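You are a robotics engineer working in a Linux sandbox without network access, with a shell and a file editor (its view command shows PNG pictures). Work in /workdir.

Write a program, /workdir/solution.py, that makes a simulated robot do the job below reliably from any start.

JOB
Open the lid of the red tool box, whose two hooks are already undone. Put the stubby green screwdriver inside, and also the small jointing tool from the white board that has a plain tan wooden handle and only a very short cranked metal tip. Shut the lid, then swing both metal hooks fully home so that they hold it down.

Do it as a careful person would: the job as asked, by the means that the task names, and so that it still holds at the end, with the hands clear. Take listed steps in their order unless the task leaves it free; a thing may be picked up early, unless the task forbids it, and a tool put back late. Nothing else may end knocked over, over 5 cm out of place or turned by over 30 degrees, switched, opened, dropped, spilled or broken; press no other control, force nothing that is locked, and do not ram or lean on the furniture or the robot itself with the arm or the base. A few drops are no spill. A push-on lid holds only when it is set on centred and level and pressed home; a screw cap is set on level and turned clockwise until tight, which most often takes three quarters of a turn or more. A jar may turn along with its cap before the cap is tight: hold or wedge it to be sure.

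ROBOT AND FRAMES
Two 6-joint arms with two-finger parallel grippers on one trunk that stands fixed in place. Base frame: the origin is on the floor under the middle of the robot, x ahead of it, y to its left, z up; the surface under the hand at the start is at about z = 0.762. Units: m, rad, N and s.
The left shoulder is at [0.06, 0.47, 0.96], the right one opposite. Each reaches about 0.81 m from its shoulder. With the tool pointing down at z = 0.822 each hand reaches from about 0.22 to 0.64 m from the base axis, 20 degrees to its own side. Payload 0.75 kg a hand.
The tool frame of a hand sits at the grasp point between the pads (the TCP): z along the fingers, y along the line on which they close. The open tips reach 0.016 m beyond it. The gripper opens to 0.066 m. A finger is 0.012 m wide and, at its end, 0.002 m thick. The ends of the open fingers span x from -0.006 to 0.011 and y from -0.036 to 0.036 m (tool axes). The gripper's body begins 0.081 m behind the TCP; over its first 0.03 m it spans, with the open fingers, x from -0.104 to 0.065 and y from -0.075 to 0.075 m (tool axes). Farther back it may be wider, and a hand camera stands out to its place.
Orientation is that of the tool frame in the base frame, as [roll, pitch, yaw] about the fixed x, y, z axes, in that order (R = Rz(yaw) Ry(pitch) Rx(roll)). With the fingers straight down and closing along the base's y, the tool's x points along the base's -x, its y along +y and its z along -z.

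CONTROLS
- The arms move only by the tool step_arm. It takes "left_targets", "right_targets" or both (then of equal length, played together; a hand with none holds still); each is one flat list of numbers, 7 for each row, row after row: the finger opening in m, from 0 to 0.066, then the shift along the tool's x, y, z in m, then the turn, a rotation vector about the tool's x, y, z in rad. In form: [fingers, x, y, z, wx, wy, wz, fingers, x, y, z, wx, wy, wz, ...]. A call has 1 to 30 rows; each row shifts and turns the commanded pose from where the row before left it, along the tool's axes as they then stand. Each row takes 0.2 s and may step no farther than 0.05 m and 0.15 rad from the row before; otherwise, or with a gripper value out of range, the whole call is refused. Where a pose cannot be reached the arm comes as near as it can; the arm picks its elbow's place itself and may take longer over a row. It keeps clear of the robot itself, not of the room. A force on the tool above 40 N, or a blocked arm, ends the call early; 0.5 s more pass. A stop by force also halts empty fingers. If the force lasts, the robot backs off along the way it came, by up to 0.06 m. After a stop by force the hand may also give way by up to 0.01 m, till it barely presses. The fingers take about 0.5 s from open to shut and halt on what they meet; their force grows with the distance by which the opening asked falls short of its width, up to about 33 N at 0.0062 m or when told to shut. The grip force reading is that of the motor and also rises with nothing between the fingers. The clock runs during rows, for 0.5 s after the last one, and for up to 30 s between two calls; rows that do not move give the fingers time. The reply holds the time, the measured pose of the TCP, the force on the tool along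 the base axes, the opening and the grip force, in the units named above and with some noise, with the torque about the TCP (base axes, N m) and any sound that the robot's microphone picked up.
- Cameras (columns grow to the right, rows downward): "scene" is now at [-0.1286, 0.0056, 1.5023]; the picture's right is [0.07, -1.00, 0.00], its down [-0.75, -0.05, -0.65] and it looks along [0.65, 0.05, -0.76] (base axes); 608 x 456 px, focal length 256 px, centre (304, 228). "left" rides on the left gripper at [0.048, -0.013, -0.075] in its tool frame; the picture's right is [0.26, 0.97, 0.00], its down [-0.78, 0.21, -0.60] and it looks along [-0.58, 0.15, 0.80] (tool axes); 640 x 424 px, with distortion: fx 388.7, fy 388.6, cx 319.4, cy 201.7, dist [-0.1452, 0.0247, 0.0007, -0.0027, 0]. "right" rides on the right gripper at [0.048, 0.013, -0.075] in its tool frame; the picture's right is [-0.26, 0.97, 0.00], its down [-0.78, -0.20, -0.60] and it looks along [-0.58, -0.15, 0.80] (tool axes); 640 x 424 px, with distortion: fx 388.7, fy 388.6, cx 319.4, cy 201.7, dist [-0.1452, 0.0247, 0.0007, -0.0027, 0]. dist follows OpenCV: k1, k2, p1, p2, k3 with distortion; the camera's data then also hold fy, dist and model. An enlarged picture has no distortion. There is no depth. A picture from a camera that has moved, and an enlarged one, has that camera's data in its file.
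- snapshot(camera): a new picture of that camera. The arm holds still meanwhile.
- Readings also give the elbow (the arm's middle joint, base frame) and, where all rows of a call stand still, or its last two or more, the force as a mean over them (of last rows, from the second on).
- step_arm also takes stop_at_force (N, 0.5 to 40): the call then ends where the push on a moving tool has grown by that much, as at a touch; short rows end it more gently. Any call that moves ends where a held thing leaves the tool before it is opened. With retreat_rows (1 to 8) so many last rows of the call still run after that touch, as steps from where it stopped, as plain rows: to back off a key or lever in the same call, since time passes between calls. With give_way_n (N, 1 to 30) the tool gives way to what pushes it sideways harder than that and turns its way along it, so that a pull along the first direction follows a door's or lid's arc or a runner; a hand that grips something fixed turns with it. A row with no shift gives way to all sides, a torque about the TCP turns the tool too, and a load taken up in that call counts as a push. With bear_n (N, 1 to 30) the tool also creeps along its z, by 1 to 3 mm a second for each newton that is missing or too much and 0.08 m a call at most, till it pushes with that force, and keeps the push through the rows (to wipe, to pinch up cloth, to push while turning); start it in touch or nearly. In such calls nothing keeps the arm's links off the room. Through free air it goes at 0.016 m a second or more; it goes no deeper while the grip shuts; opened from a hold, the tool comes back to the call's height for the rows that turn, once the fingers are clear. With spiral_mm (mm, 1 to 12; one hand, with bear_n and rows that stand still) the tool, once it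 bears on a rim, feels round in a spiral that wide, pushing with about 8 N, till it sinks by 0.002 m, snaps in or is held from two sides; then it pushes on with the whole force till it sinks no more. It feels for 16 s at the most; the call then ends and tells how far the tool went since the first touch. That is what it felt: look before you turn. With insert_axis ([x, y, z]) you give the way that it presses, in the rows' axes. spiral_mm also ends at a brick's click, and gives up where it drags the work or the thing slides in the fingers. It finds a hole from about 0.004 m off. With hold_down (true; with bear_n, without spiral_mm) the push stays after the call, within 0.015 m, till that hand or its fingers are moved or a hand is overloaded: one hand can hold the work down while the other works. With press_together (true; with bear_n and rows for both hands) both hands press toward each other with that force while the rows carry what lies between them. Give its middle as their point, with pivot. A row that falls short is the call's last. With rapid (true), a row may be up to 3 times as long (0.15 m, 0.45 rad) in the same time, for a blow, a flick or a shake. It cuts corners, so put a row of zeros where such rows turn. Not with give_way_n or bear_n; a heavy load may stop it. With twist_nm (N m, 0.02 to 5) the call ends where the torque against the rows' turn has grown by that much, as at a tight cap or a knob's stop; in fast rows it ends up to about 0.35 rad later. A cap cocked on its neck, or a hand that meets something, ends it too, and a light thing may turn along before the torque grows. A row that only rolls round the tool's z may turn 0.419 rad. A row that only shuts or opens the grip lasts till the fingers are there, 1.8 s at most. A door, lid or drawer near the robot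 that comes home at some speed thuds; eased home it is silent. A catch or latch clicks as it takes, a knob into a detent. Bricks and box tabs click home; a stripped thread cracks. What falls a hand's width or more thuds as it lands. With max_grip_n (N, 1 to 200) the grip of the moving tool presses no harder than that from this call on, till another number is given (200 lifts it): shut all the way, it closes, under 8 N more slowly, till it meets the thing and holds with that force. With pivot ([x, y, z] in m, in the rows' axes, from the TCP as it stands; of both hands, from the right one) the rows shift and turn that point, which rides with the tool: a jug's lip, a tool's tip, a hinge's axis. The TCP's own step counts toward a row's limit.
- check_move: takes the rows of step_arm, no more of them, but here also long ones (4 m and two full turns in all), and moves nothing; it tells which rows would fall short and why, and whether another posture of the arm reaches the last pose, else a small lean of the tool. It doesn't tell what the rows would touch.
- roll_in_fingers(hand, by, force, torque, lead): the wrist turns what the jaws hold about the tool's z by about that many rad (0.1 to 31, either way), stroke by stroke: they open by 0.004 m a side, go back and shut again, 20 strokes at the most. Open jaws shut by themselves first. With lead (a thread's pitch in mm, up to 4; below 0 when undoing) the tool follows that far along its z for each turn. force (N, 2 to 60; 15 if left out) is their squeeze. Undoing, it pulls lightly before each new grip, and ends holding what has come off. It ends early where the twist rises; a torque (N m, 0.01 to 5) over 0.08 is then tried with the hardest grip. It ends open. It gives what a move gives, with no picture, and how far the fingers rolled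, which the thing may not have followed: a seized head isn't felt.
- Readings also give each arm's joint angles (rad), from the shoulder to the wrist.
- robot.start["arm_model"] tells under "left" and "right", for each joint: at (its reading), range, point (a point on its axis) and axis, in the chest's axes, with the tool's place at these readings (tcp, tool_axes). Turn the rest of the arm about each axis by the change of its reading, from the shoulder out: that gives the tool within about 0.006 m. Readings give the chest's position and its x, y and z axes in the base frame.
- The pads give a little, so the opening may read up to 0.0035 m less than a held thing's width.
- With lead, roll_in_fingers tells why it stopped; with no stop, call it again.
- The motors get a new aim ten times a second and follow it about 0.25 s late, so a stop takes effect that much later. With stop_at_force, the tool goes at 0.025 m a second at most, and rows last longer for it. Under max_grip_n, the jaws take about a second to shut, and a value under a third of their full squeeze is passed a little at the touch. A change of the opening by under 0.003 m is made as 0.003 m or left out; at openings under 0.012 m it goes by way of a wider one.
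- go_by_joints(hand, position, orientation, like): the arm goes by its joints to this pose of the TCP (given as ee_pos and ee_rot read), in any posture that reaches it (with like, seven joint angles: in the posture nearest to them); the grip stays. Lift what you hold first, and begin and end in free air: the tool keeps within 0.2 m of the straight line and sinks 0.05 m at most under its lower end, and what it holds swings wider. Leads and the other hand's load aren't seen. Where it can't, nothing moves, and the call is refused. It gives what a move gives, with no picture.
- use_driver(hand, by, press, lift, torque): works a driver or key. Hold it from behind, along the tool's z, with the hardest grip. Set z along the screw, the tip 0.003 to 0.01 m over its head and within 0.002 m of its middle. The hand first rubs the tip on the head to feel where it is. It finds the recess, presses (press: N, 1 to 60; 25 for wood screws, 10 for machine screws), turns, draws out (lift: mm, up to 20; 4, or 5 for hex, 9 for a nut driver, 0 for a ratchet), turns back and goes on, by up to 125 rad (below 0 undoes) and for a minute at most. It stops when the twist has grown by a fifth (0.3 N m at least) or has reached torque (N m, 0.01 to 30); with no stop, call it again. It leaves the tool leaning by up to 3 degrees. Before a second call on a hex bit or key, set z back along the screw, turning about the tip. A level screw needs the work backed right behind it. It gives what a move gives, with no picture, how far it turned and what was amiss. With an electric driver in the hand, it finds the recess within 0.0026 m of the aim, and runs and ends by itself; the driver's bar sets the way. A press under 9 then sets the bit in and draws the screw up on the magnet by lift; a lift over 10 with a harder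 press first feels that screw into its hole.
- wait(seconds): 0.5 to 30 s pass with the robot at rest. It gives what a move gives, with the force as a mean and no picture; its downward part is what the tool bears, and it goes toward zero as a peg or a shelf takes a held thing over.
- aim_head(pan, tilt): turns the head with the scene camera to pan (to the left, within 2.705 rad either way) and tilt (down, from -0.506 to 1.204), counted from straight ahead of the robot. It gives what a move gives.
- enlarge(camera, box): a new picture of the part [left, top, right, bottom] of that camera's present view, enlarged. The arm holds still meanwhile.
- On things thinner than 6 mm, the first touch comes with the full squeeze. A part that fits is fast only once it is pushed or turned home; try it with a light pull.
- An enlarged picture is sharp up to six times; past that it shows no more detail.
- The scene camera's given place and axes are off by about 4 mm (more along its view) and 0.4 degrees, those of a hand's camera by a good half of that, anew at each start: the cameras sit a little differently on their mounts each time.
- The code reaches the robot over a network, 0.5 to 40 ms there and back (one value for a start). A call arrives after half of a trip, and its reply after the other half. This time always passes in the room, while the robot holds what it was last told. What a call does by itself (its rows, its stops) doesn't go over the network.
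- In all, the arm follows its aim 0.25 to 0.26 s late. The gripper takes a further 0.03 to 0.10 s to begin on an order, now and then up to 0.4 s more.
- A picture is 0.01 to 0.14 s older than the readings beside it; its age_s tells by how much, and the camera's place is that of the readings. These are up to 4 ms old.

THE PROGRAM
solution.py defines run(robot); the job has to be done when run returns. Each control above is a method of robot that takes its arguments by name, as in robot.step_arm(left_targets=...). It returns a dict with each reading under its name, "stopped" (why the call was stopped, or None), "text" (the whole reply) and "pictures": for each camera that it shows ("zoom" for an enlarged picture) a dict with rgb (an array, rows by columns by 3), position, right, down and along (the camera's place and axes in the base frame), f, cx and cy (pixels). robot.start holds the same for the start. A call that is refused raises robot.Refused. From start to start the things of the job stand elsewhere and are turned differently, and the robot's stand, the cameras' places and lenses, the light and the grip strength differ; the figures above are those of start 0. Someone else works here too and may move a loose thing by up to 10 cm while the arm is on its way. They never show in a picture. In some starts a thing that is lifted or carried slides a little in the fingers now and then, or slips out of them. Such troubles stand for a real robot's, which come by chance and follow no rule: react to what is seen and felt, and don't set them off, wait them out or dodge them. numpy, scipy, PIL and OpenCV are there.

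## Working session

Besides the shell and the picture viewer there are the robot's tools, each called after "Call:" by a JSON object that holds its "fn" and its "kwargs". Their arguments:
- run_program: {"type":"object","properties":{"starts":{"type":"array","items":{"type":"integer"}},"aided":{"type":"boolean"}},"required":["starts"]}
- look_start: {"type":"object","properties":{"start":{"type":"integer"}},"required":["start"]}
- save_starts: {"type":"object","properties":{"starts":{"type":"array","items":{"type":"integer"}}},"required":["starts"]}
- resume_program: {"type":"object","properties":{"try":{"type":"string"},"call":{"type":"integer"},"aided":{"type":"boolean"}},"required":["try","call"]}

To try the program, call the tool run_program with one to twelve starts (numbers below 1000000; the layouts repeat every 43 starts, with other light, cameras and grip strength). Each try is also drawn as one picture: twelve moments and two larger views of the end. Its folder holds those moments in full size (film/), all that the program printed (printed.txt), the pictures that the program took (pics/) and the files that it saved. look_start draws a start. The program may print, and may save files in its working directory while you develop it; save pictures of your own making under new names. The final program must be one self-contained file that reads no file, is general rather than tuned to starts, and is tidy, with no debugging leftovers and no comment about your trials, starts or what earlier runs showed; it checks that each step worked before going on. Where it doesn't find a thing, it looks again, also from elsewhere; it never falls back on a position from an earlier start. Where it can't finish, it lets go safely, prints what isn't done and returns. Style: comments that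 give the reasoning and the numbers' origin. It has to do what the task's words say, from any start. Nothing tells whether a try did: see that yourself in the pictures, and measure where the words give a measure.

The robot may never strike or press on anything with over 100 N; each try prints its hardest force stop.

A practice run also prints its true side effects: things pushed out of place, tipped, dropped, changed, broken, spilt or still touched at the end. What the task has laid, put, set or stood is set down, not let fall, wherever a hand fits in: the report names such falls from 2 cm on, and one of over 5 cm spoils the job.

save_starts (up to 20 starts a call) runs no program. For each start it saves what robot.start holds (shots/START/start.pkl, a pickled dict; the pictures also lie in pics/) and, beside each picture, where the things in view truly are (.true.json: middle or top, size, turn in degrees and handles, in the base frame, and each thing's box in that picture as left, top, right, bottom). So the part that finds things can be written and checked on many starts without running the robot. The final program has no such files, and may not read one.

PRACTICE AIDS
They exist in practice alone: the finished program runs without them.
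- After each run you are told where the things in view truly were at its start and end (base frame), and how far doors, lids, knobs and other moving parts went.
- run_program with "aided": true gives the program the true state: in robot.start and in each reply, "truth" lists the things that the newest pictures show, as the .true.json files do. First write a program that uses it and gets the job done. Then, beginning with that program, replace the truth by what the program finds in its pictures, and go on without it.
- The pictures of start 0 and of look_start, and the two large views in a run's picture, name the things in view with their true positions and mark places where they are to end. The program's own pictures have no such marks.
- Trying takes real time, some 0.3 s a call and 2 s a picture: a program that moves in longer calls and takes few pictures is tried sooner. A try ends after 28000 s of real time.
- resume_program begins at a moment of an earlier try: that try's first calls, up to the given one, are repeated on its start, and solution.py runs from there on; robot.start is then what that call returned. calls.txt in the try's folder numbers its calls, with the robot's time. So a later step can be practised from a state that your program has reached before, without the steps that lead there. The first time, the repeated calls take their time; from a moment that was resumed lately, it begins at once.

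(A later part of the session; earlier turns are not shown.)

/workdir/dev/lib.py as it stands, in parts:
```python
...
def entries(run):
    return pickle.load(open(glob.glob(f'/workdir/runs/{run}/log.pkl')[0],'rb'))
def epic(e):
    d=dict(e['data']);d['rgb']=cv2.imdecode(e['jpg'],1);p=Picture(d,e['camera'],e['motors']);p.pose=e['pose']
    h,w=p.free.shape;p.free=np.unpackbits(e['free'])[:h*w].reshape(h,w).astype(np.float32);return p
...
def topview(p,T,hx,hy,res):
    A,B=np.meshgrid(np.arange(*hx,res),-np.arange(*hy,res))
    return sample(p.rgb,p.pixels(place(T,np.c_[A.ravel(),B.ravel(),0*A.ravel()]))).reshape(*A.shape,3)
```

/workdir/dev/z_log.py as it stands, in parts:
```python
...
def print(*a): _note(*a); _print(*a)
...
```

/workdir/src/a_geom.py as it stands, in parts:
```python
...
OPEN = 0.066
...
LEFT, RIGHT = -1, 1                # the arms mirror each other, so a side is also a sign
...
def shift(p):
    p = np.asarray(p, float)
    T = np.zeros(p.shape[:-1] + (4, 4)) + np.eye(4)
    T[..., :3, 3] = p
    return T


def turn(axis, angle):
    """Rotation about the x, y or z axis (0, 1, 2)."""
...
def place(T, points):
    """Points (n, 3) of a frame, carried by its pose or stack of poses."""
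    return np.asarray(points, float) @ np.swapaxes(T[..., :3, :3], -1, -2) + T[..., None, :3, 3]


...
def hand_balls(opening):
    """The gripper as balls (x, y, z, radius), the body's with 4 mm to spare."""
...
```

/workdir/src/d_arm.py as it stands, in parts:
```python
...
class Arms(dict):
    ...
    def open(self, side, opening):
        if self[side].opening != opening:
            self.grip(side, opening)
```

Call:
{"fn": "run_program", "kwargs": {"starts": [321,279,320,264,297,280,288,335,272,295,314,281], "aided": true}}

```text
start 321: the program ran to its end; ended at 608 s after 248 calls; force stops 0; side effects: none; picture: runs/042_start321/film.png
truly, at the start (base frame, m): tool box lid middle [0.446, -0.123, 0.915], turned to -0.0 degrees (shut 0.0, open 105.0); stubby screwdriver middle [0.48, 0.21, 0.939], turned -90.0 degrees; tool box middle [0.446, -0.123, 0.822], turned 103.0 degrees; short jointer middle [0.774, -0.433, 0.792], turned 67.0 degrees; lid middle [0.48, 0.21, 0.921], turned -90.0 degrees; emulsion tin middle [0.48, 0.21, 0.84], turned -90.0 degrees
truly, at the end (base frame, m): tool box lid middle [0.429, -0.147, 0.915], turned to -0.0 degrees (shut 0.0, open 105.0); tool box middle [0.428, -0.147, 0.822], turned 102.0 degrees; right tool box hook middle [0.506, -0.009, 0.889], turned to 0.0 degrees (shut 0.0, open 80.0); left tool box hook middle [0.555, -0.242, 0.889], turned to 0.1 degrees (shut 0.0, open 80.0)
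truly, parts that move: tool box lid turns from 0 (shut) to 105 (open) degrees: -0 at the start, -0 to 105 on the way, -0 at the end; right tool box hook turns from 0 (shut) to 80 (open) degrees: 50.3 at the start, 0 to 52 on the way, 0 at the end; safety drawer slides from 0 (shut) to 330 (open) mm: 0 at the start, 0 to 0 on the way, 0 at the end; left tool box hook turns from 0 (shut) to 80 (open) degrees: 50.7 at the start, -0 to 51.9 on the way, 0.1 at the end; fixings drawer slides from 0 (shut) to 330 (open) mm: 0 at the start, 0 to 0 on the way, 0 at the end
Trying again, as a hook is not fully home.
Trying again, as a hook is not fully home.
Trying again, as a hook is not fully home.
Both tools are in the box; the lid is shut and both hooks are home.

start 279: the program ran to its end; ended at 423 s after 156 calls; force stops 0; side effects: none; picture: runs/042_start279/film.png
truly, at the start (base frame, m): tool box lid middle [0.412, -0.232, 0.915], turned to -0.0 degrees (shut 0.0, open 105.0); stubby screwdriver middle [0.38, 0.11, 0.939], turned -90.0 degrees; tool box middle [0.412, -0.232, 0.822], turned 69.0 degrees; short jointer middle [0.674, -0.533, 0.792], turned 67.0 degrees; lid middle [0.38, 0.11, 0.921], turned -90.0 degrees; tan rag middle [0.563, -0.313, 0.765], its own corners [[0.588, -0.222, 0.769], [0.509, -0.344, 0.763], [0.59, -0.402, 0.767], [0.51, -0.282, 0.763]], 62% lying open; plasterboard offcut middle [0.635, 0.628, 0.768], turned -90.0 degrees; plywood spot board middle [0.36, 0.76, 0.773], turned -90.0 degrees
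truly, at the end (base frame, m): tool box lid middle [0.265, -0.236, 0.968], turned to 105.0 degrees (shut 0.0, open 105.0); stubby screwdriver middle [0.36, 0.0, 0.778], turned 2.0 degrees; tool box middle [0.419, -0.229, 0.822], turned 92.0 degrees; short jointer middle [0.674, -0.533, 0.792], turned 67.0 degrees; right tool box hook middle [0.517, -0.082, 0.869], turned to 50.9 degrees (shut 0.0, open 80.0); left tool box hook middle [0.529, -0.368, 0.869], turned to 50.9 degrees (shut 0.0, open 80.0)
truly, parts that move: tool box lid turns from 0 (shut) to 105 (open) degrees: -0 at the start, -0 to 105 on the way, 105 at the end; right tool box hook turns from 0 (shut) to 80 (open) degrees: 50.5 at the start, 50.5 to 50.9 on the way, 50.9 at the end; left tool box hook turns from 0 (shut) to 80 (open) degrees: 50.5 at the start, 50.5 to 50.9 on the way, 50.9 at the end
Trying again, as stopped in row 6 (right hand): the held thing left the tool; the commanded pose is now the measured one.
Trying again, as no hand can both take the screwdriver and lay it in the box.
Trying again, as no hand can both take the screwdriver and lay it in the box.
Trying again, as no hand can both take the screwdriver and lay it in the box.
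Trying again, as no hand can both take the screwdriver and lay it in the box.
Not done: put the screwdriver in the box, put the jointer in the box, shut the lid, swing the hooks home

start 320: the program ran to its end; ended at 388 s after 184 calls; force stops 0; side effects: none; picture: runs/042_start320/film.png
truly, at the start (base frame, m): tool box lid middle [0.373, -0.114, 0.915], turned to -0.0 degrees (shut 0.0, open 105.0); stubby screwdriver middle [0.38, 0.31, 0.939], turned -90.0 degrees; tool box middle [0.373, -0.114, 0.822], turned -96.0 degrees; short jointer middle [0.674, -0.333, 0.792], turned 67.0 degrees; right tool box hook middle [0.254, -0.245, 0.869], turned to 50.3 degrees (shut 0.0, open 80.0); left tool box hook middle [0.285, 0.039, 0.869], turned to 50.3 degrees (shut 0.0, open 80.0); lid middle [0.38, 0.31, 0.921], turned -90.0 degrees; emulsion tin middle [0.38, 0.31, 0.84], turned -90.0 degrees
truly, at the end (base frame, m): tool box lid middle [0.376, -0.11, 0.915], turned to -0.0 degrees (shut 0.0, open 105.0); tool box middle [0.377, -0.11, 0.822], turned -97.0 degrees; right tool box hook middle [0.259, -0.216, 0.889], turned to 0.0 degrees (shut 0.0, open 80.0); left tool box hook middle [0.287, 0.02, 0.889], turned to 0.0 degrees (shut 0.0, open 80.0); lid middle [0.38, 0.31, 0.921], turned -90.0 degrees; emulsion tin middle [0.38, 0.31, 0.84], turned -90.0 degrees
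truly, parts that move: tool box lid turns from 0 (shut) to 105 (open) degrees: -0 at the start, -0 to 105 on the way, -0 at the end; right tool box hook turns from 0 (shut) to 80 (open) degrees: 50.3 at the start, -0 to 52 on the way, 0 at the end; left tool box hook turns from 0 (shut) to 80 (open) degrees: 50.3 at the start, -0 to 51.9 on the way, 0 at the end; safety drawer slides from 0 (shut) to 330 (open) mm: 0 at the start, 0 to 0 on the way, 0 at the end
Both tools are in the box; the lid is shut and both hooks are home.

start 264: the program ran to its end; ended at 462 s after 208 calls; force stops 0; side effects: none; picture: runs/042_start264/film.png
truly, at the start (base frame, m): tool box lid middle [0.415, -0.211, 0.915], turned to -0.0 degrees (shut 0.0, open 105.0); stubby screwdriver middle [0.43, 0.16, 0.939], turned -90.0 degrees; tool box middle [0.415, -0.211, 0.822], turned 127.0 degrees; short jointer middle [0.724, -0.483, 0.792], turned 67.0 degrees; lid middle [0.43, 0.16, 0.921], turned -90.0 degrees
truly, at the end (base frame, m): tool box lid middle [0.378, -0.216, 0.915], turned to -0.0 degrees (shut 0.0, open 105.0); tool box middle [0.377, -0.216, 0.822], turned 113.0 degrees; right tool box hook middle [0.426, -0.065, 0.889], turned to 0.0 degrees (shut 0.0, open 80.0); left tool box hook middle [0.52, -0.284, 0.889], turned to 0.0 degrees (shut 0.0, open 80.0)
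truly, parts that move: tool box lid turns from 0 (shut) to 105 (open) degrees: -0 at the start, -0 to 105 on the way, -0 at the end; left tool box hook turns from 0 (shut) to 80 (open) degrees: 50.2 at the start, -0 to 51.9 on the way, 0 at the end; right tool box hook turns from 0 (shut) to 80 (open) degrees: 50.4 at the start, -0 to 52.2 on the way, 0 at the end; safety drawer slides from 0 (shut) to 330 (open) mm: 0 at the start, 0 to 0 on the way, 0 at the end; fixings drawer slides from 0 (shut) to 330 (open) mm: 0 at the start, 0 to 0 on the way, 0 at the end
Both tools are in the box; the lid is shut and both hooks are home.

start 297: the program ran to its end; ended at 456 s after 193 calls; force stops 0; side effects: none; picture: runs/042_start297/film.png
truly, at the start (base frame, m): tool box lid middle [0.413, -0.161, 0.915], turned to -0.0 degrees (shut 0.0, open 105.0); stubby screwdriver middle [0.38, 0.26, 0.939], turned -90.0 degrees; tool box middle [0.413, -0.161, 0.822], turned 110.0 degrees; short jointer middle [0.674, -0.383, 0.792], turned 67.0 degrees; lid middle [0.38, 0.26, 0.921], turned -90.0 degrees; emulsion tin middle [0.38, 0.26, 0.84], turned -90.0 degrees
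truly, at the end (base frame, m): tool box lid middle [0.417, -0.166, 0.915], turned to -0.0 degrees (shut 0.0, open 105.0); tool box middle [0.417, -0.167, 0.822], turned 109.0 degrees; right tool box hook middle [0.478, -0.02, 0.89], turned to 0.0 degrees (shut 0.0, open 80.0); left tool box hook middle [0.555, -0.245, 0.89], turned to 0.0 degrees (shut 0.0, open 80.0); lid middle [0.38, 0.26, 0.921], turned -90.0 degrees
truly, parts that move: tool box lid turns from 0 (shut) to 105 (open) degrees: -0 at the start, -0 to 105 on the way, -0 at the end; right tool box hook turns from 0 (shut) to 80 (open) degrees: 50.4 at the start, -0 to 52.6 on the way, 0 at the end; left tool box hook turns from 0 (shut) to 80 (open) degrees: 50.1 at the start, -0 to 52.5 on the way, 0 at the end
Both tools are in the box; the lid is shut and both hooks are home.

start 280: the program ran to its end; ended at 382 s after 185 calls; force stops 0; side effects: none; picture: runs/042_start280/film.png
truly, at the start (base frame, m): tool box lid middle [0.365, -0.04, 0.915], turned to -0.0 degrees (shut 0.0, open 105.0); stubby screwdriver middle [0.38, 0.31, 0.939], turned -90.0 degrees; tool box middle [0.365, -0.04, 0.822], turned -109.0 degrees; short jointer middle [0.674, -0.333, 0.792], turned 67.0 degrees; right tool box hook middle [0.22, -0.141, 0.869], turned to 50.3 degrees (shut 0.0, open 80.0); left tool box hook middle [0.313, 0.129, 0.869], turned to 50.3 degrees (shut 0.0, open 80.0); lid middle [0.38, 0.31, 0.921], turned -90.0 degrees; emulsion tin middle [0.38, 0.31, 0.84], turned -90.0 degrees; tan rag middle [0.563, -0.114, 0.765], its own corners [[0.588, -0.022, 0.769], [0.509, -0.144, 0.763], [0.59, -0.202, 0.767], [0.51, -0.082, 0.763]], 62% lying open
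truly, at the end (base frame, m): tool box lid middle [0.37, -0.038, 0.915], turned to -0.0 degrees (shut 0.0, open 105.0); tool box middle [0.37, -0.038, 0.822], turned -110.0 degrees; right tool box hook middle [0.231, -0.115, 0.889], turned to 0.0 degrees (shut 0.0, open 80.0); left tool box hook middle [0.312, 0.109, 0.889], turned to 0.0 degrees (shut 0.0, open 80.0); lid middle [0.38, 0.31, 0.921], turned -90.0 degrees; emulsion tin middle [0.38, 0.31, 0.84], turned -90.0 degrees
truly, parts that move: tool box lid turns from 0 (shut) to 105 (open) degrees: -0 at the start, -0 to 105 on the way, -0 at the end; right tool box hook turns from 0 (shut) to 80 (open) degrees: 50.3 at the start, -0 to 51.8 on the way, 0 at the end; left tool box hook turns from 0 (shut) to 80 (open) degrees: 50.3 at the start, -0 to 51.7 on the way, 0 at the end; safety drawer slides from 0 (shut) to 330 (open) mm: 0 at the start, 0 to 0 on the way, 0 at the end
Both tools are in the box; the lid is shut and both hooks are home.

start 288: the program ran to its end; ended at 398 s after 187 calls; force stops 0; side effects: none; picture: runs/042_start288/film.png
truly, at the start (base frame, m): tool box lid middle [0.32, -0.05, 0.915], turned to -0.0 degrees (shut 0.0, open 105.0); stubby screwdriver middle [0.38, 0.26, 0.939], turned -90.0 degrees; tool box middle [0.32, -0.05, 0.822], turned -89.0 degrees; short jointer middle [0.674, -0.383, 0.792], turned 67.0 degrees; right tool box hook middle [0.217, -0.194, 0.869], turned to 50.3 degrees (shut 0.0, open 80.0); left tool box hook middle [0.214, 0.091, 0.869], turned to 50.3 degrees (shut 0.0, open 80.0); lid middle [0.38, 0.26, 0.921], turned -90.0 degrees; emulsion tin middle [0.38, 0.26, 0.84], turned -90.0 degrees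; tan rag middle [0.563, -0.163, 0.765], its own corners [[0.588, -0.072, 0.769], [0.509, -0.194, 0.763], [0.59, -0.252, 0.767], [0.51, -0.132, 0.763]], 62% lying open
truly, at the end (base frame, m): tool box lid middle [0.326, -0.05, 0.915], turned to -0.0 degrees (shut 0.0, open 105.0); tool box middle [0.326, -0.05, 0.822], turned -88.0 degrees; right tool box hook middle [0.225, -0.172, 0.889], turned to 0.0 degrees (shut 0.0, open 80.0); left tool box hook middle [0.218, 0.066, 0.889], turned to 0.0 degrees (shut 0.0, open 80.0); lid middle [0.38, 0.26, 0.921], turned -90.0 degrees
truly, parts that move: tool box lid turns from 0 (shut) to 105 (open) degrees: -0 at the start, -0 to 105 on the way, -0 at the end; right tool box hook turns from 0 (shut) to 80 (open) degrees: 50.3 at the start, -0 to 52.1 on the way, 0 at the end; left tool box hook turns from 0 (shut) to 80 (open) degrees: 50.3 at the start, -0 to 52 on the way, 0 at the end; safety drawer slides from 0 (shut) to 330 (open) mm: 0 at the start, 0 to 0 on the way, 0 at the end
Both tools are in the box; the lid is shut and both hooks are home.

start 335: the program ran to its end; ended at 428 s after 188 calls; force stops 0; side effects: none; picture: runs/042_start335/film.png
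truly, at the start (base frame, m): tool box lid middle [0.365, -0.082, 0.915], turned to -0.0 degrees (shut 0.0, open 105.0); stubby screwdriver middle [0.38, 0.26, 0.939], turned -90.0 degrees; tool box middle [0.365, -0.082, 0.822], turned 112.0 degrees; short jointer middle [0.674, -0.383, 0.792], turned 67.0 degrees; right tool box hook middle [0.408, 0.09, 0.87], turned to 50.2 degrees (shut 0.0, open 80.0); lid middle [0.38, 0.26, 0.921], turned -90.0 degrees; emulsion tin middle [0.38, 0.26, 0.84], turned -90.0 degrees; tan rag middle [0.563, -0.163, 0.765], its own corners [[0.588, -0.072, 0.768], [0.509, -0.194, 0.762], [0.59, -0.252, 0.767], [0.51, -0.132, 0.763]], 62% lying open
truly, at the end (base frame, m): tool box lid middle [0.366, -0.087, 0.915], turned to -0.0 degrees (shut 0.0, open 105.0); tool box middle [0.366, -0.087, 0.822], turned 111.0 degrees; right tool box hook middle [0.42, 0.062, 0.889], turned to 0.5 degrees (shut 0.0, open 80.0); left tool box hook middle [0.506, -0.161, 0.889], turned to 0.0 degrees (shut 0.0, open 80.0); lid middle [0.38, 0.26, 0.921], turned -90.0 degrees
truly, parts that move: tool box lid turns from 0 (shut) to 105 (open) degrees: -0 at the start, -0 to 105 on the way, -0 at the end; right tool box hook turns from 0 (shut) to 80 (open) degrees: 50.2 at the start, -0 to 51.7 on the way, 0.5 at the end; left tool box hook turns from 0 (shut) to 80 (open) degrees: 50 at the start, -0 to 51.4 on the way, 0 at the end; safety drawer slides from 0 (shut) to 330 (open) mm: 0 at the start, 0 to 0 on the way, 0 at the end
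Both tools are in the box; the lid is shut and both hooks are home.

start 272: the program ran to its end; ended at 409 s after 190 calls; force stops 0; side effects: none; picture: runs/042_start272/film.png
truly, at the start (base frame, m): tool box lid middle [0.325, -0.052, 0.915], turned to -0.0 degrees (shut 0.0, open 105.0); stubby screwdriver middle [0.38, 0.31, 0.939], turned -90.0 degrees; tool box middle [0.325, -0.052, 0.822], turned -89.0 degrees; short jointer middle [0.674, -0.333, 0.792], turned 67.0 degrees; right tool box hook middle [0.223, -0.196, 0.869], turned to 50.3 degrees (shut 0.0, open 80.0); left tool box hook middle [0.219, 0.089, 0.869], turned to 50.3 degrees (shut 0.0, open 80.0); lid middle [0.38, 0.31, 0.921], turned -90.0 degrees; emulsion tin middle [0.38, 0.31, 0.84], turned -90.0 degrees; tan rag middle [0.563, -0.114, 0.765], its own corners [[0.588, -0.022, 0.769], [0.509, -0.144, 0.763], [0.59, -0.202, 0.767], [0.51, -0.082, 0.763]], 62% lying open
truly, at the end (base frame, m): tool box lid middle [0.33, -0.055, 0.915], turned to -0.0 degrees (shut 0.0, open 105.0); tool box middle [0.33, -0.055, 0.822], turned -89.0 degrees; right tool box hook middle [0.228, -0.176, 0.889], turned to 0.0 degrees (shut 0.0, open 80.0); left tool box hook middle [0.223, 0.062, 0.889], turned to 0.0 degrees (shut 0.0, open 80.0); lid middle [0.38, 0.31, 0.921], turned -90.0 degrees; emulsion tin middle [0.38, 0.31, 0.84], turned -90.0 degrees
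truly, parts that move: tool box lid turns from 0 (shut) to 105 (open) degrees: -0 at the start, -0 to 105 on the way, -0 at the end; right tool box hook turns from 0 (shut) to 80 (open) degrees: 50.3 at the start, -0 to 52.1 on the way, 0 at the end; left tool box hook turns from 0 (shut) to 80 (open) degrees: 50.3 at the start, -0 to 52 on the way, 0 at the end; safety drawer slides from 0 (shut) to 330 (open) mm: 0 at the start, 0 to 0 on the way, 0 at the end
Both tools are in the box; the lid is shut and both hooks are home.

start 295: the program ran to its end; ended at 396 s after 192 calls; force stops 0; side effects: none; picture: runs/042_start295/film.png
truly, at the start (base frame, m): tool box lid middle [0.358, 0.018, 0.915], turned to -0.0 degrees (shut 0.0, open 105.0); stubby screwdriver middle [0.38, 0.36, 0.939], turned -90.0 degrees; tool box middle [0.358, 0.018, 0.822], turned -106.0 degrees; short jointer middle [0.674, -0.283, 0.792], turned 67.0 degrees; right tool box hook middle [0.219, -0.091, 0.869], turned to 50.3 degrees (shut 0.0, open 80.0); left tool box hook middle [0.296, 0.184, 0.869], turned to 50.3 degrees (shut 0.0, open 80.0); lid middle [0.38, 0.36, 0.921], turned -90.0 degrees; emulsion tin middle [0.38, 0.36, 0.84], turned -90.0 degrees; tan rag middle [0.563, -0.063, 0.765], its own corners [[0.588, 0.028, 0.769], [0.509, -0.094, 0.763], [0.59, -0.152, 0.767], [0.51, -0.032, 0.763]], 62% lying open
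truly, at the end (base frame, m): tool box lid middle [0.362, 0.02, 0.915], turned to -0.0 degrees (shut 0.0, open 105.0); tool box middle [0.362, 0.02, 0.822], turned -106.0 degrees; right tool box hook middle [0.229, -0.066, 0.889], turned to 0.0 degrees (shut 0.0, open 80.0); left tool box hook middle [0.295, 0.163, 0.889], turned to 0.0 degrees (shut 0.0, open 80.0); lid middle [0.38, 0.36, 0.921], turned -90.0 degrees; emulsion tin middle [0.38, 0.36, 0.84], turned -90.0 degrees
truly, parts that move: tool box lid turns from 0 (shut) to 105 (open) degrees: -0 at the start, -0 to 105 on the way, -0 at the end; right tool box hook turns from 0 (shut) to 80 (open) degrees: 50.3 at the start, -0 to 52 on the way, 0 at the end; left tool box hook turns from 0 (shut) to 80 (open) degrees: 50.3 at the start, -0 to 52 on the way, 0 at the end; fixings drawer slides from 0 (shut) to 330 (open) mm: 0 at the start, 0 to 0 on the way, 0 at the end; safety drawer slides from 0 (shut) to 330 (open) mm: 0 at the start, 0 to 0 on the way, 0 at the end
Both tools are in the box; the lid is shut and both hooks are home.

start 314: the program ran to its end; ended at 423 s after 193 calls; force stops 1, the hardest at 40 N; side effects: mortar paddle was pushed out of place; paint paddle was pushed out of place; picture: runs/042_start314/film.png
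truly, at the start (base frame, m): tool box lid middle [0.443, -0.073, 0.915], turned to -0.0 degrees (shut 0.0, open 105.0); stubby screwdriver middle [0.38, 0.31, 0.939], turned -90.0 degrees; tool box middle [0.443, -0.073, 0.822], turned 85.0 degrees; short jointer middle [0.674, -0.333, 0.792], turned 67.0 degrees; lid middle [0.38, 0.31, 0.921], turned -90.0 degrees; emulsion tin middle [0.38, 0.31, 0.84], turned -90.0 degrees
truly, at the end (base frame, m): tool box lid middle [0.436, -0.085, 0.915], turned to -0.0 degrees (shut 0.0, open 105.0); tool box middle [0.436, -0.085, 0.822], turned 84.0 degrees; right tool box hook middle [0.552, 0.023, 0.89], turned to 0.0 degrees (shut 0.0, open 80.0); left tool box hook middle [0.528, -0.214, 0.89], turned to 0.0 degrees (shut 0.0, open 80.0); lid middle [0.38, 0.31, 0.921], turned -90.0 degrees; emulsion tin middle [0.38, 0.31, 0.84], turned -90.0 degrees
truly, parts that move: tool box lid turns from 0 (shut) to 105 (open) degrees: -0 at the start, -0 to 105 on the way, -0 at the end; right tool box hook turns from 0 (shut) to 80 (open) degrees: 50 at the start, -0 to 51.4 on the way, 0 at the end; left tool box hook turns from 0 (shut) to 80 (open) degrees: 50 at the start, -0 to 51.5 on the way, 0 at the end; safety drawer slides from 0 (shut) to 330 (open) mm: 0 at the start, 0 to 0 on the way, 0 at the end
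Trying again, as stopped in row 3 (left hand): the force on the tool passed its limit at 40 N (the readings are from after the stop); the commanded pose is now the measured one.
Both tools are in the box; the lid is shut and both hooks are home.

start 281: the program ran to its end; ended at 512 s after 242 calls; force stops 0; side effects: none; picture: runs/042_start281/film.png
truly, at the start (base frame, m): tool box lid middle [0.366, -0.136, 0.915], turned to -0.0 degrees (shut 0.0, open 105.0); stubby screwdriver middle [0.38, 0.21, 0.939], turned -90.0 degrees; tool box middle [0.366, -0.136, 0.822], turned 69.0 degrees; short jointer middle [0.674, -0.433, 0.792], turned 67.0 degrees; left tool box hook middle [0.411, -0.307, 0.869], turned to 50.3 degrees (shut 0.0, open 80.0); lid middle [0.38, 0.21, 0.921], turned -90.0 degrees; emulsion tin middle [0.38, 0.21, 0.84], turned -90.0 degrees; tan rag middle [0.563, -0.213, 0.765], its own corners [[0.588, -0.122, 0.769], [0.509, -0.244, 0.763], [0.59, -0.302, 0.767], [0.51, -0.182, 0.763]], 62% lying open
truly, at the end (base frame, m): tool box lid middle [0.347, -0.109, 0.915], turned to -0.0 degrees (shut 0.0, open 105.0); tool box middle [0.346, -0.109, 0.822], turned 75.0 degrees; right tool box hook middle [0.477, -0.021, 0.889], turned to 0.0 degrees (shut 0.0, open 80.0); left tool box hook middle [0.417, -0.251, 0.889], turned to 0.0 degrees (shut 0.0, open 80.0); lid middle [0.38, 0.21, 0.921], turned -90.0 degrees
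truly, parts that move: tool box lid turns from 0 (shut) to 105 (open) degrees: -0 at the start, -0 to 105 on the way, -0 at the end; left tool box hook turns from 0 (shut) to 80 (open) degrees: 50.3 at the start, -0 to 52.1 on the way, 0 at the end; right tool box hook turns from 0 (shut) to 80 (open) degrees: 50.3 at the start, -0 to 52.1 on the way, 0 at the end
Trying again, as stopped in row 5 (right hand): the held thing left the tool; the commanded pose is now the measured one.
Both tools are in the box; the lid is shut and both hooks are home.
```

```bash
cd /workdir; grep -B12 -A10 STOPPED runs/042_start314/notes.txt | cut -c1-170; grep "shut_hook" runs/042_start314/trace.txt | cut -c1-130; echo; grep "hook\|Trying" runs/042_start321/notes.txt | cut -c1-150;  grep "shut_hook" runs/042_start321/trace.txt | cut -c1-130 | head -36
```

```text
[162] lid [1.12 0.84]
[163]   learn 0 True 0 box [ 0.444 -0.077] -5.1 (array([ 4.3, -2.3]), 'lid', -0.0)
[163] > shut_hook 1
[167]   learn -1 True 0 box [ 0.444 -0.077] -5.0 (array([ 4. , -2.2]), 'lid', -0.0)
[168]   truth mortar paddle [0.811, 0.191, 0.804] -> [0.812, 0.183, 0.804] -175.0
[169]   truth mortar paddle [0.812, 0.183, 0.804] -> [0.813, 0.175, 0.804] -173.0
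[169]   settle -1 14.7
[170] force 35
[171]   truth stubby screwdriver [0.443, -0.053, 0.783] -> [0.444, -0.061, 0.786] -95.0
[171]   truth tool box [0.44, -0.075, 0.822] -> [0.438, -0.083, 0.826] 84.0
[171]   truth short jointer [0.421, -0.093, 0.778] -> [0.421, -0.1, 0.781] 138.0
[171] hook pressed [ -1.965  -6.995 -10.785]
[172] STOPPED stopped in row 3 (left hand): the force on the tool passed its limit at 40 N (the readings are from after the stop); the commanded pose is now the measured 
[172] Trying again, as stopped in row 3 (left hand): the force on the tool passed its limit at 40 N (the readings are from after the stop); the commanded pose is now the 
[173] force 30
[173] > survey
[176] tin 0.84079546 [0.378 0.306]
[176] lid [1.11 0.84]
[177]   learn 0 True 0 box [ 0.44  -0.082] -4.7 (array([ 4.3, -2.1]), 'lid', -0.0)
[177] > shut_hook 1
[181]   learn -1 True 0 box [ 0.44  -0.082] -4.5 (array([ 3.8, -1.8]), 'lid', -0.0)
[183]   settle -1 1.9
[185]   truth stubby screwdriver [0.44, -0.058, 0.783] -> [0.441, -0.064, 0.783] -95.0
148 shut_hook 1 r [ 272.9 -551.6 1160.1] box [440 -75 822] 85.0 lid -0.0 F 3 [51.4, 51.5]
150 shut_hook 17 r [ 557.1 -307.8  919.6] box [440 -75 822] 85.0 lid -0.0 F 25 [51.4, 51.5]
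152 shut_hook 4 r [ 554.8 -286.   905.8] box [440 -75 822] 85.0 lid -0.0 F 9 [51.4, 51.5]
153 shut_hook 5 r [ 544.1 -255.9  887.5] box [440 -75 822] 85.0 lid -0.0 F 26 [51.4, 51.5]
154 shut_hook 7 r [ 544.4 -224.7  927.8] box [440 -75 822] 85.0 lid -0.0 F 16 [51.4, 20.0]
155 shut_hook 4 r [ 549.7 -207.9  942.4] box [440 -75 822] 85.0 lid -0.0 F 27 [51.4, -0.0]
156 shut_hook 6 r [ 561.4 -273.5  965.5] box [440 -75 822] 85.0 lid -0.0 F 28 [51.4, 0.0]
165 shut_hook 15 l [ 492.9  352.8 1050.8] box [440 -75 822] 85.0 lid -0.0 F 20 [51.4, 0.0]
166 shut_hook 15 l [572.8 147.7 905.6] box [440 -75 822] 85.0 lid -0.0 F 30 [51.4, 0.0]
168 shut_hook 4 l [568.4 118.5 906.5] box [440 -75 822] 85.0 lid -0.0 F 28 [51.4, 0.0]
169 shut_hook 5 l [563.7  85.5 904.8] box [440 -75 822] 85.0 lid -0.0 F 25 [51.4, 0.0]
170 shut_hook 10 l [544.   56.8 905.5] box [440 -75 822] 85.0 lid 0.0 F 35 [32.7, 0.0]
171 shut_hook 7 l [538.4  30.8 926.5] box [438 -83 826] 84.0 lid -0.0 F 21 [-0.0, 0.0]
172 shut_hook 6 l [538.   42.2 927.5] box [436 -80 822] 85.0 lid -0.0 F 29 [-0.0, 0.0]
173 shut_hook 5 l [548.7 100.7 941.5] box [436 -80 822] 85.0 lid -0.0 F 30 [0.0, 0.0]
179 shut_hook 16 l [ 502.1  328.7 1052.9] box [436 -80 822] 85.0 lid -0.0 F 20 [0.0, 0.0]
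180 shut_hook 15 l [562.1 135.5 913.7] box [436 -80 822] 85.0 lid -0.0 F 25 [0.0, 0.0]
182 shut_hook 4 l [557.1 114.4 903.8] box [436 -80 822] 85.0 lid -0.0 F 19 [0.0, 0.0]
183 shut_hook 5 l [553.   79.1 889.5] box [436 -80 822] 85.0 lid -0.0 F 26 [0.0, 0.0]
184 shut_hook 9 l [544.1  49.9 923.9] box [436 -80 822] 85.0 lid -0.0 F 21 [0.0, 0.0]
185 shut_hook 5 l [547.1  32.9 936.7] box [437 -86 822] 84.0 lid -0.0 F 33 [-0.0, 0.0]
186 shut_hook 6 l [548.9 106.  951. ] box [436 -85 822] 84.0 lid -0.0 F 27 [0.0, 0.0]

[167] > shut_hook -1
[175] hook pressed [ 3.045 -0.791  4.001]
[176] > hook_angle -1
[179] hook -1 0.42 0.27 1
[183] > shut_hook 1
[191] hook pressed [-2.971 -9.607 12.812]
[192] > hook_angle 1
[195] hook 1 0.5 0.29 12
[195] Trying again, as a hook is not fully home.
[199] > shut_hook 1
[206] hook pressed [  1.647 -11.903   7.425]
[207] > hook_angle 1
[210] hook 1 0.4 0.3 18
[210] Trying again, as a hook is not fully home.
[215] > shut_hook 1
[222] hook pressed [ -1.484 -14.925   7.259]
[223] > hook_angle 1
[226] hook 1 0.49 0.3 17
[226] Trying again, as a hook is not fully home.
[230] > shut_hook 1
[239] hook pressed [  8.966 -11.672   3.89 ]
[240] > hook_angle 1
[243] hook 1 0.52 0.33 -2
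[248] Both tools are in the box; the lid is shut and both hooks are home.
168 shut_hook 1 r [ 278.9 -552.1 1155.2] box [ 429 -135  822] 103.0 lid -0.0 F 13 [51.9, 51.9]
170 shut_hook 29 r [ 589.8 -343.4  911. ] box [ 429 -135  822] 103.0 lid -0.0 F 27 [51.9, 51.9]
172 shut_hook 4 r [ 582.  -318.4  901.6] box [ 429 -135  822] 103.0 lid -0.0 F 29 [51.9, 51.9]
173 shut_hook 5 r [ 575.2 -285.8  894.9] box [ 429 -135  822] 103.0 lid -0.0 F 26 [51.9, 51.9]
174 shut_hook 12 r [ 562.1 -247.1  936.5] box [ 429 -135  822] 103.0 lid -0.0 F 7 [52.0, 15.0]
175 shut_hook 5 r [ 558.9 -229.9  946.8] box [ 429 -135  822] 103.0 lid -0.0 F 12 [52.0, -0.0]
176 shut_hook 6 r [ 572.9 -287.5  978.8] box [ 429 -135  822] 103.0 lid -0.0 F 29 [52.0, 0.0]
184 shut_hook 1 l [ 267.3  555.  1163.1] box [ 429 -135  822] 103.0 lid -0.0 F 9 [52.0, 0.0]
186 shut_hook 29 l [500.6  61.2 946.4] box [ 429 -135  822] 103.0 lid -0.0 F 22 [52.0, 0.0]
188 shut_hook 4 l [502.5  53.6 915.5] box [ 429 -135  822] 103.0 lid -0.0 F 7 [52.0, 0.0]
189 shut_hook 5 l [507.7  39.9 885.2] box [ 429 -135  822] 103.0 lid -0.0 F 24 [52.0, 0.0]
190 shut_hook 10 l [504.9  11.6 924.7] box [ 429 -135  822] 103.0 lid -0.0 F 31 [18.9, 0.0]
191 shut_hook 6 l [502.9 -12.5 950.1] box [ 430 -136  822] 103.0 lid -0.0 F 25 [0.0, 0.0]
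192 shut_hook 6 l [492.5  46.6 982.6] box [ 430 -136  822] 103.0 lid -0.0 F 23 [13.4, 0.0]
201 shut_hook 28 l [505.2  63.9 942.1] box [ 430 -136  822] 103.0 lid -0.0 F 24 [13.4, 0.0]
203 shut_hook 4 l [506.1  51.1 920.1] box [ 430 -136  822] 103.0 lid -0.0 F 14 [13.4, 0.0]
204 shut_hook 5 l [507.3  38.8 883.8] box [ 430 -136  822] 103.0 lid -0.0 F 26 [13.4, 0.0]
205 shut_hook 9 l [510.1  12.  925.7] box [ 430 -136  822] 103.0 lid -0.0 F 33 [13.1, 0.0]
206 shut_hook 7 l [514.7 -14.7 947.1] box [ 430 -138  822] 103.0 lid -0.0 F 31 [-0.0, 0.0]
207 shut_hook 7 l [502.3  48.5 983.4] box [ 430 -138  822] 103.0 lid -0.0 F 25 [18.0, 0.0]
217 shut_hook 29 l [506.9  60.9 944.8] box [ 430 -138  822] 103.0 lid -0.0 F 23 [18.0, 0.0]
219 shut_hook 4 l [503.9  51.1 916.2] box [ 430 -138  822] 103.0 lid -0.0 F 6 [18.0, 0.0]
220 shut_hook 5 l [508.6  36.3 886.3] box [ 430 -138  822] 103.0 lid -0.0 F 22 [17.8, 0.0]
221 shut_hook 9 l [507.8   9.7 925.7] box [ 430 -138  822] 103.0 lid -0.0 F 27 [16.5, 0.0]
222 shut_hook 7 l [512.3 -19.4 948.1] box [ 430 -138  822] 103.0 lid -0.0 F 28 [0.9, 0.1]
223 shut_hook 7 l [503.8  50.7 984.4] box [ 430 -138  822] 103.0 lid -0.0 F 25 [18.7, 0.1]
232 shut_hook 29 l [505.1  62.3 940.3] box [ 430 -138  822] 103.0 lid -0.0 F 22 [18.7, 0.1]
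234 shut_hook 4 l [502.4  52.6 917.6] box [ 430 -138  822] 103.0 lid -0.0 F 7 [18.7, 0.1]
235 shut_hook 5 l [507.1  36.1 888.5] box [ 430 -138  822] 103.0 lid -0.0 F 22 [14.9, 0.1]
236 shut_hook 3 l [507.9  36.4 884. ] box [ 430 -138  822] 103.0 lid -0.0 F 7 [14.9, 0.1]
237 shut_hook 3 l [506.8  36.8 884.4] box [ 430 -138  822] 103.0 lid -0.0 F 5 [14.9, 0.1]
238 shut_hook 9 l [492.7   1.7 919. ] box [ 426 -139  822] 103.0 lid -0.0 F 23 [11.3, 0.1]
239 shut_hook 8 l [514.7 -17.3 939.2] box [ 428 -147  822] 102.0 lid -0.0 F 34 [-0.0, 0.1]
240 shut_hook 7 l [492.5  40.4 981.4] box [ 428 -147  822] 102.0 lid -0.0 F 23 [0.0, 0.1]
```

View /workdir/runs/042_start314/film.png

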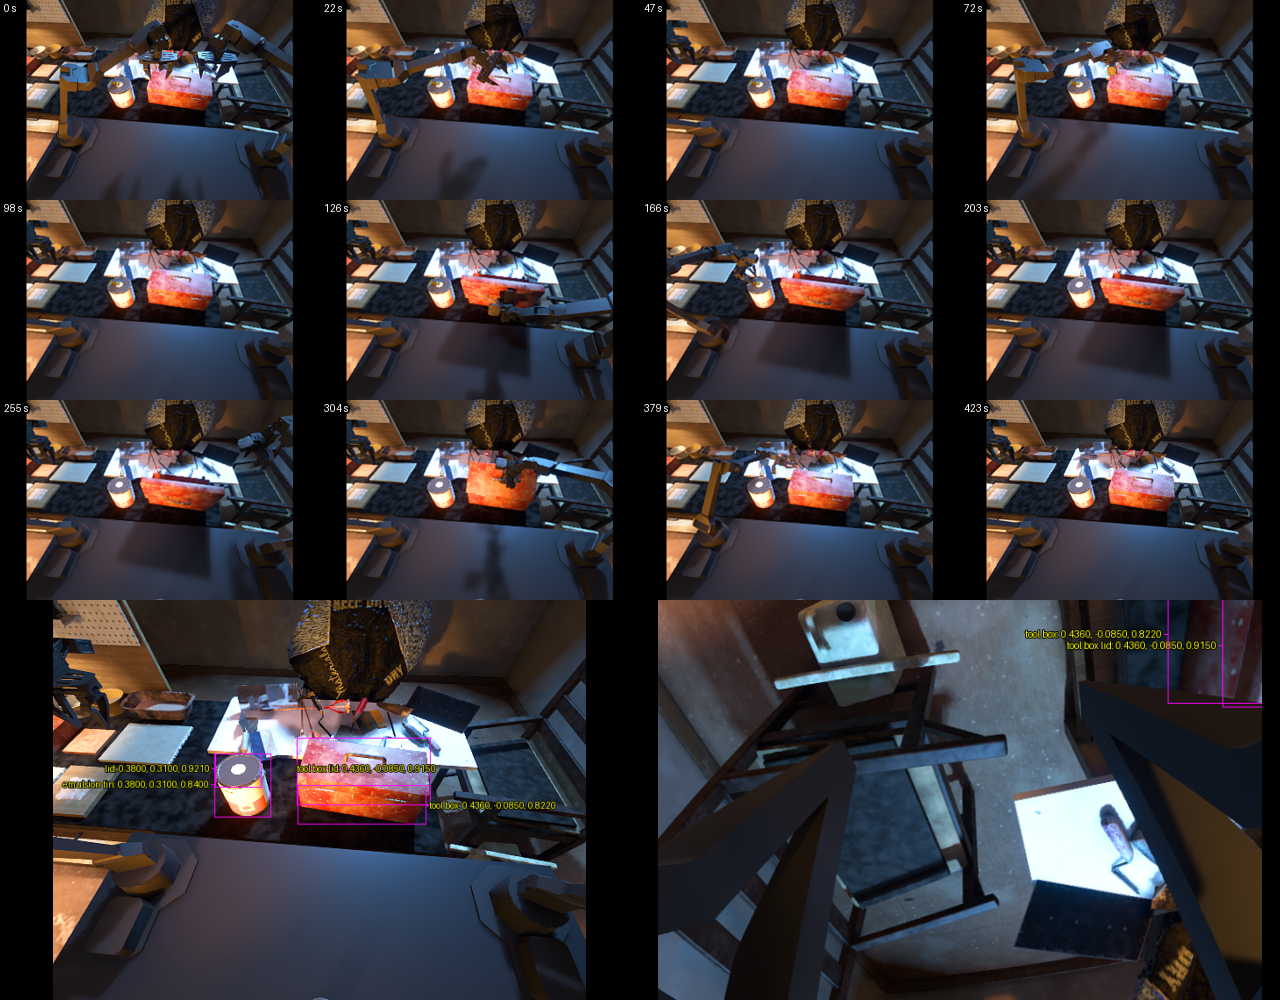

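```bash
cd /workdir/dev; cat > p5.py <<'E'
from lib import *
seen={}
for f in glob.glob('/workdir/runs/04[12]_*/log.pkl')[:8]:
    L=pickle.load(open(f,'rb')); T=L[3]['truth']; 
    T={**L[-1]['truth'],**T}
    if 'emulsion tin' not in T: continue
    o=np.array(T['emulsion tin']['centre'][:2])
    for n,t in T.items():
        if 'size' in t and n not in seen: seen[n]=(np.array(t['centre'][:2])-o,t['size'],t['yaw'],t['foot_top_z'])
for n,(c,s,y,z) in sorted(seen.items(),key=lambda e:-e[1][3][1]):
    if -0.3<c[0]<0.6 and -0.95<c[1]<0.35: print('%-28s'%n,c,s,y,z)
L=entries('042_start314')
for e in L:
    if e['call'] in (167,181):
        P=e['hands'][LEFT][0]; b=hand_balls(OPEN); c=place(P,b[:,:3]); i=(c[:,2]-b[:,3]).argmin(); print(e['call'],P[:3,3],P[:3,2],'lowest',c[i],b[i])
E
python p5.py
```

```text
stubby screwdriver           [0. 0.] [0.095, 0.036, 0.033] -90.0 [0.923, 0.956]
lid                          [0. 0.] [0.147, 0.147, 0.004] -90.0 [0.92, 0.923]
emulsion tin                 [0. 0.] [0.148, 0.148, 0.157] -90.0 [0.762, 0.919]
tongue trowel                [ 0.467 -0.576] [0.3, 0.109, 0.129] 59.0 [0.71, 0.887]
tool box                     [-0.055 -0.362] [0.4, 0.19, 0.12] -89.0 [0.762, 0.882]
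mortar paddle                [ 0.431 -0.119] [0.427, 0.089, 0.089] -176.0 [0.738, 0.869]
finishing trowel             [ 0.548 -0.769] [0.298, 0.142, 0.05] -121.0 [0.743, 0.864]
bucket trowel                [ 0.392 -0.364] [0.343, 0.125, 0.075] 161.0 [0.778, 0.855]
long jointer                 [ 0.427 -0.246] [0.333, 0.057, 0.064] -142.0 [0.775, 0.845]
paint paddle                 [ 0.513 -0.125] [0.422, 0.062, 0.062] -84.0 [0.763, 0.842]
filler paddle                [ 0.455 -0.149] [0.422, 0.06, 0.06] -160.0 [0.778, 0.84]
corner trowel                [0.323 0.085] [0.27, 0.066, 0.057] 9.0 [0.779, 0.836]
flat jointer                 [ 0.392 -0.504] [0.307, 0.106, 0.026] 6.0 [0.778, 0.809]
short jointer                [ 0.294 -0.643] [0.156, 0.081, 0.026] 67.0 [0.776, 0.807]
pointing jointer             [ 0.401 -0.682] [0.243, 0.078, 0.026] 31.0 [0.778, 0.806]
filling spatula              [0.266 0.007] [0.097, 0.189, 0.016] 113.0 [0.78, 0.796]
notched spreader             [ 0.476 -0.446] [0.126, 0.19, 0.012] 107.0 [0.777, 0.794]
167 [0.579 0.154 0.912] [-0.156 -0.935 -0.318] lowest [0.576 0.269 0.881] [-0.026 -0.064 -0.097  0.021]
181 [0.572 0.145 0.917] [-0.062 -0.937 -0.343] lowest [0.561 0.26  0.887] [-0.026 -0.064 -0.097  0.021]
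```

```bash
cd /workdir/dev; cat > p6.py <<'E'
from lib import *
L=entries('042_start314')
ims=[]
for e in L:
    if e['call'] in (167,): ims.append(epic(e).rgb)
c=[e for e in L if e['camera']==-1 and e['call']<30]
ims+= [epic(e).rgb for e in c[:2]]
e=[e for e in L if e['camera']==0][0]; p=epic(e)
T=shift([0.72,0.0,0.79]); top=topview(p,T@turn(2,-np.pi/2),(-0.48,0.48),(-0.3,0.3),0.0015)
ims.append(cv2.resize(top,(640,424)))
cv2.imwrite('../view/a.png',np.vstack([np.hstack(ims[:2]),np.hstack(ims[2:4])])[...,::-1])
E
python p6.py
```

```text
(no output)
```

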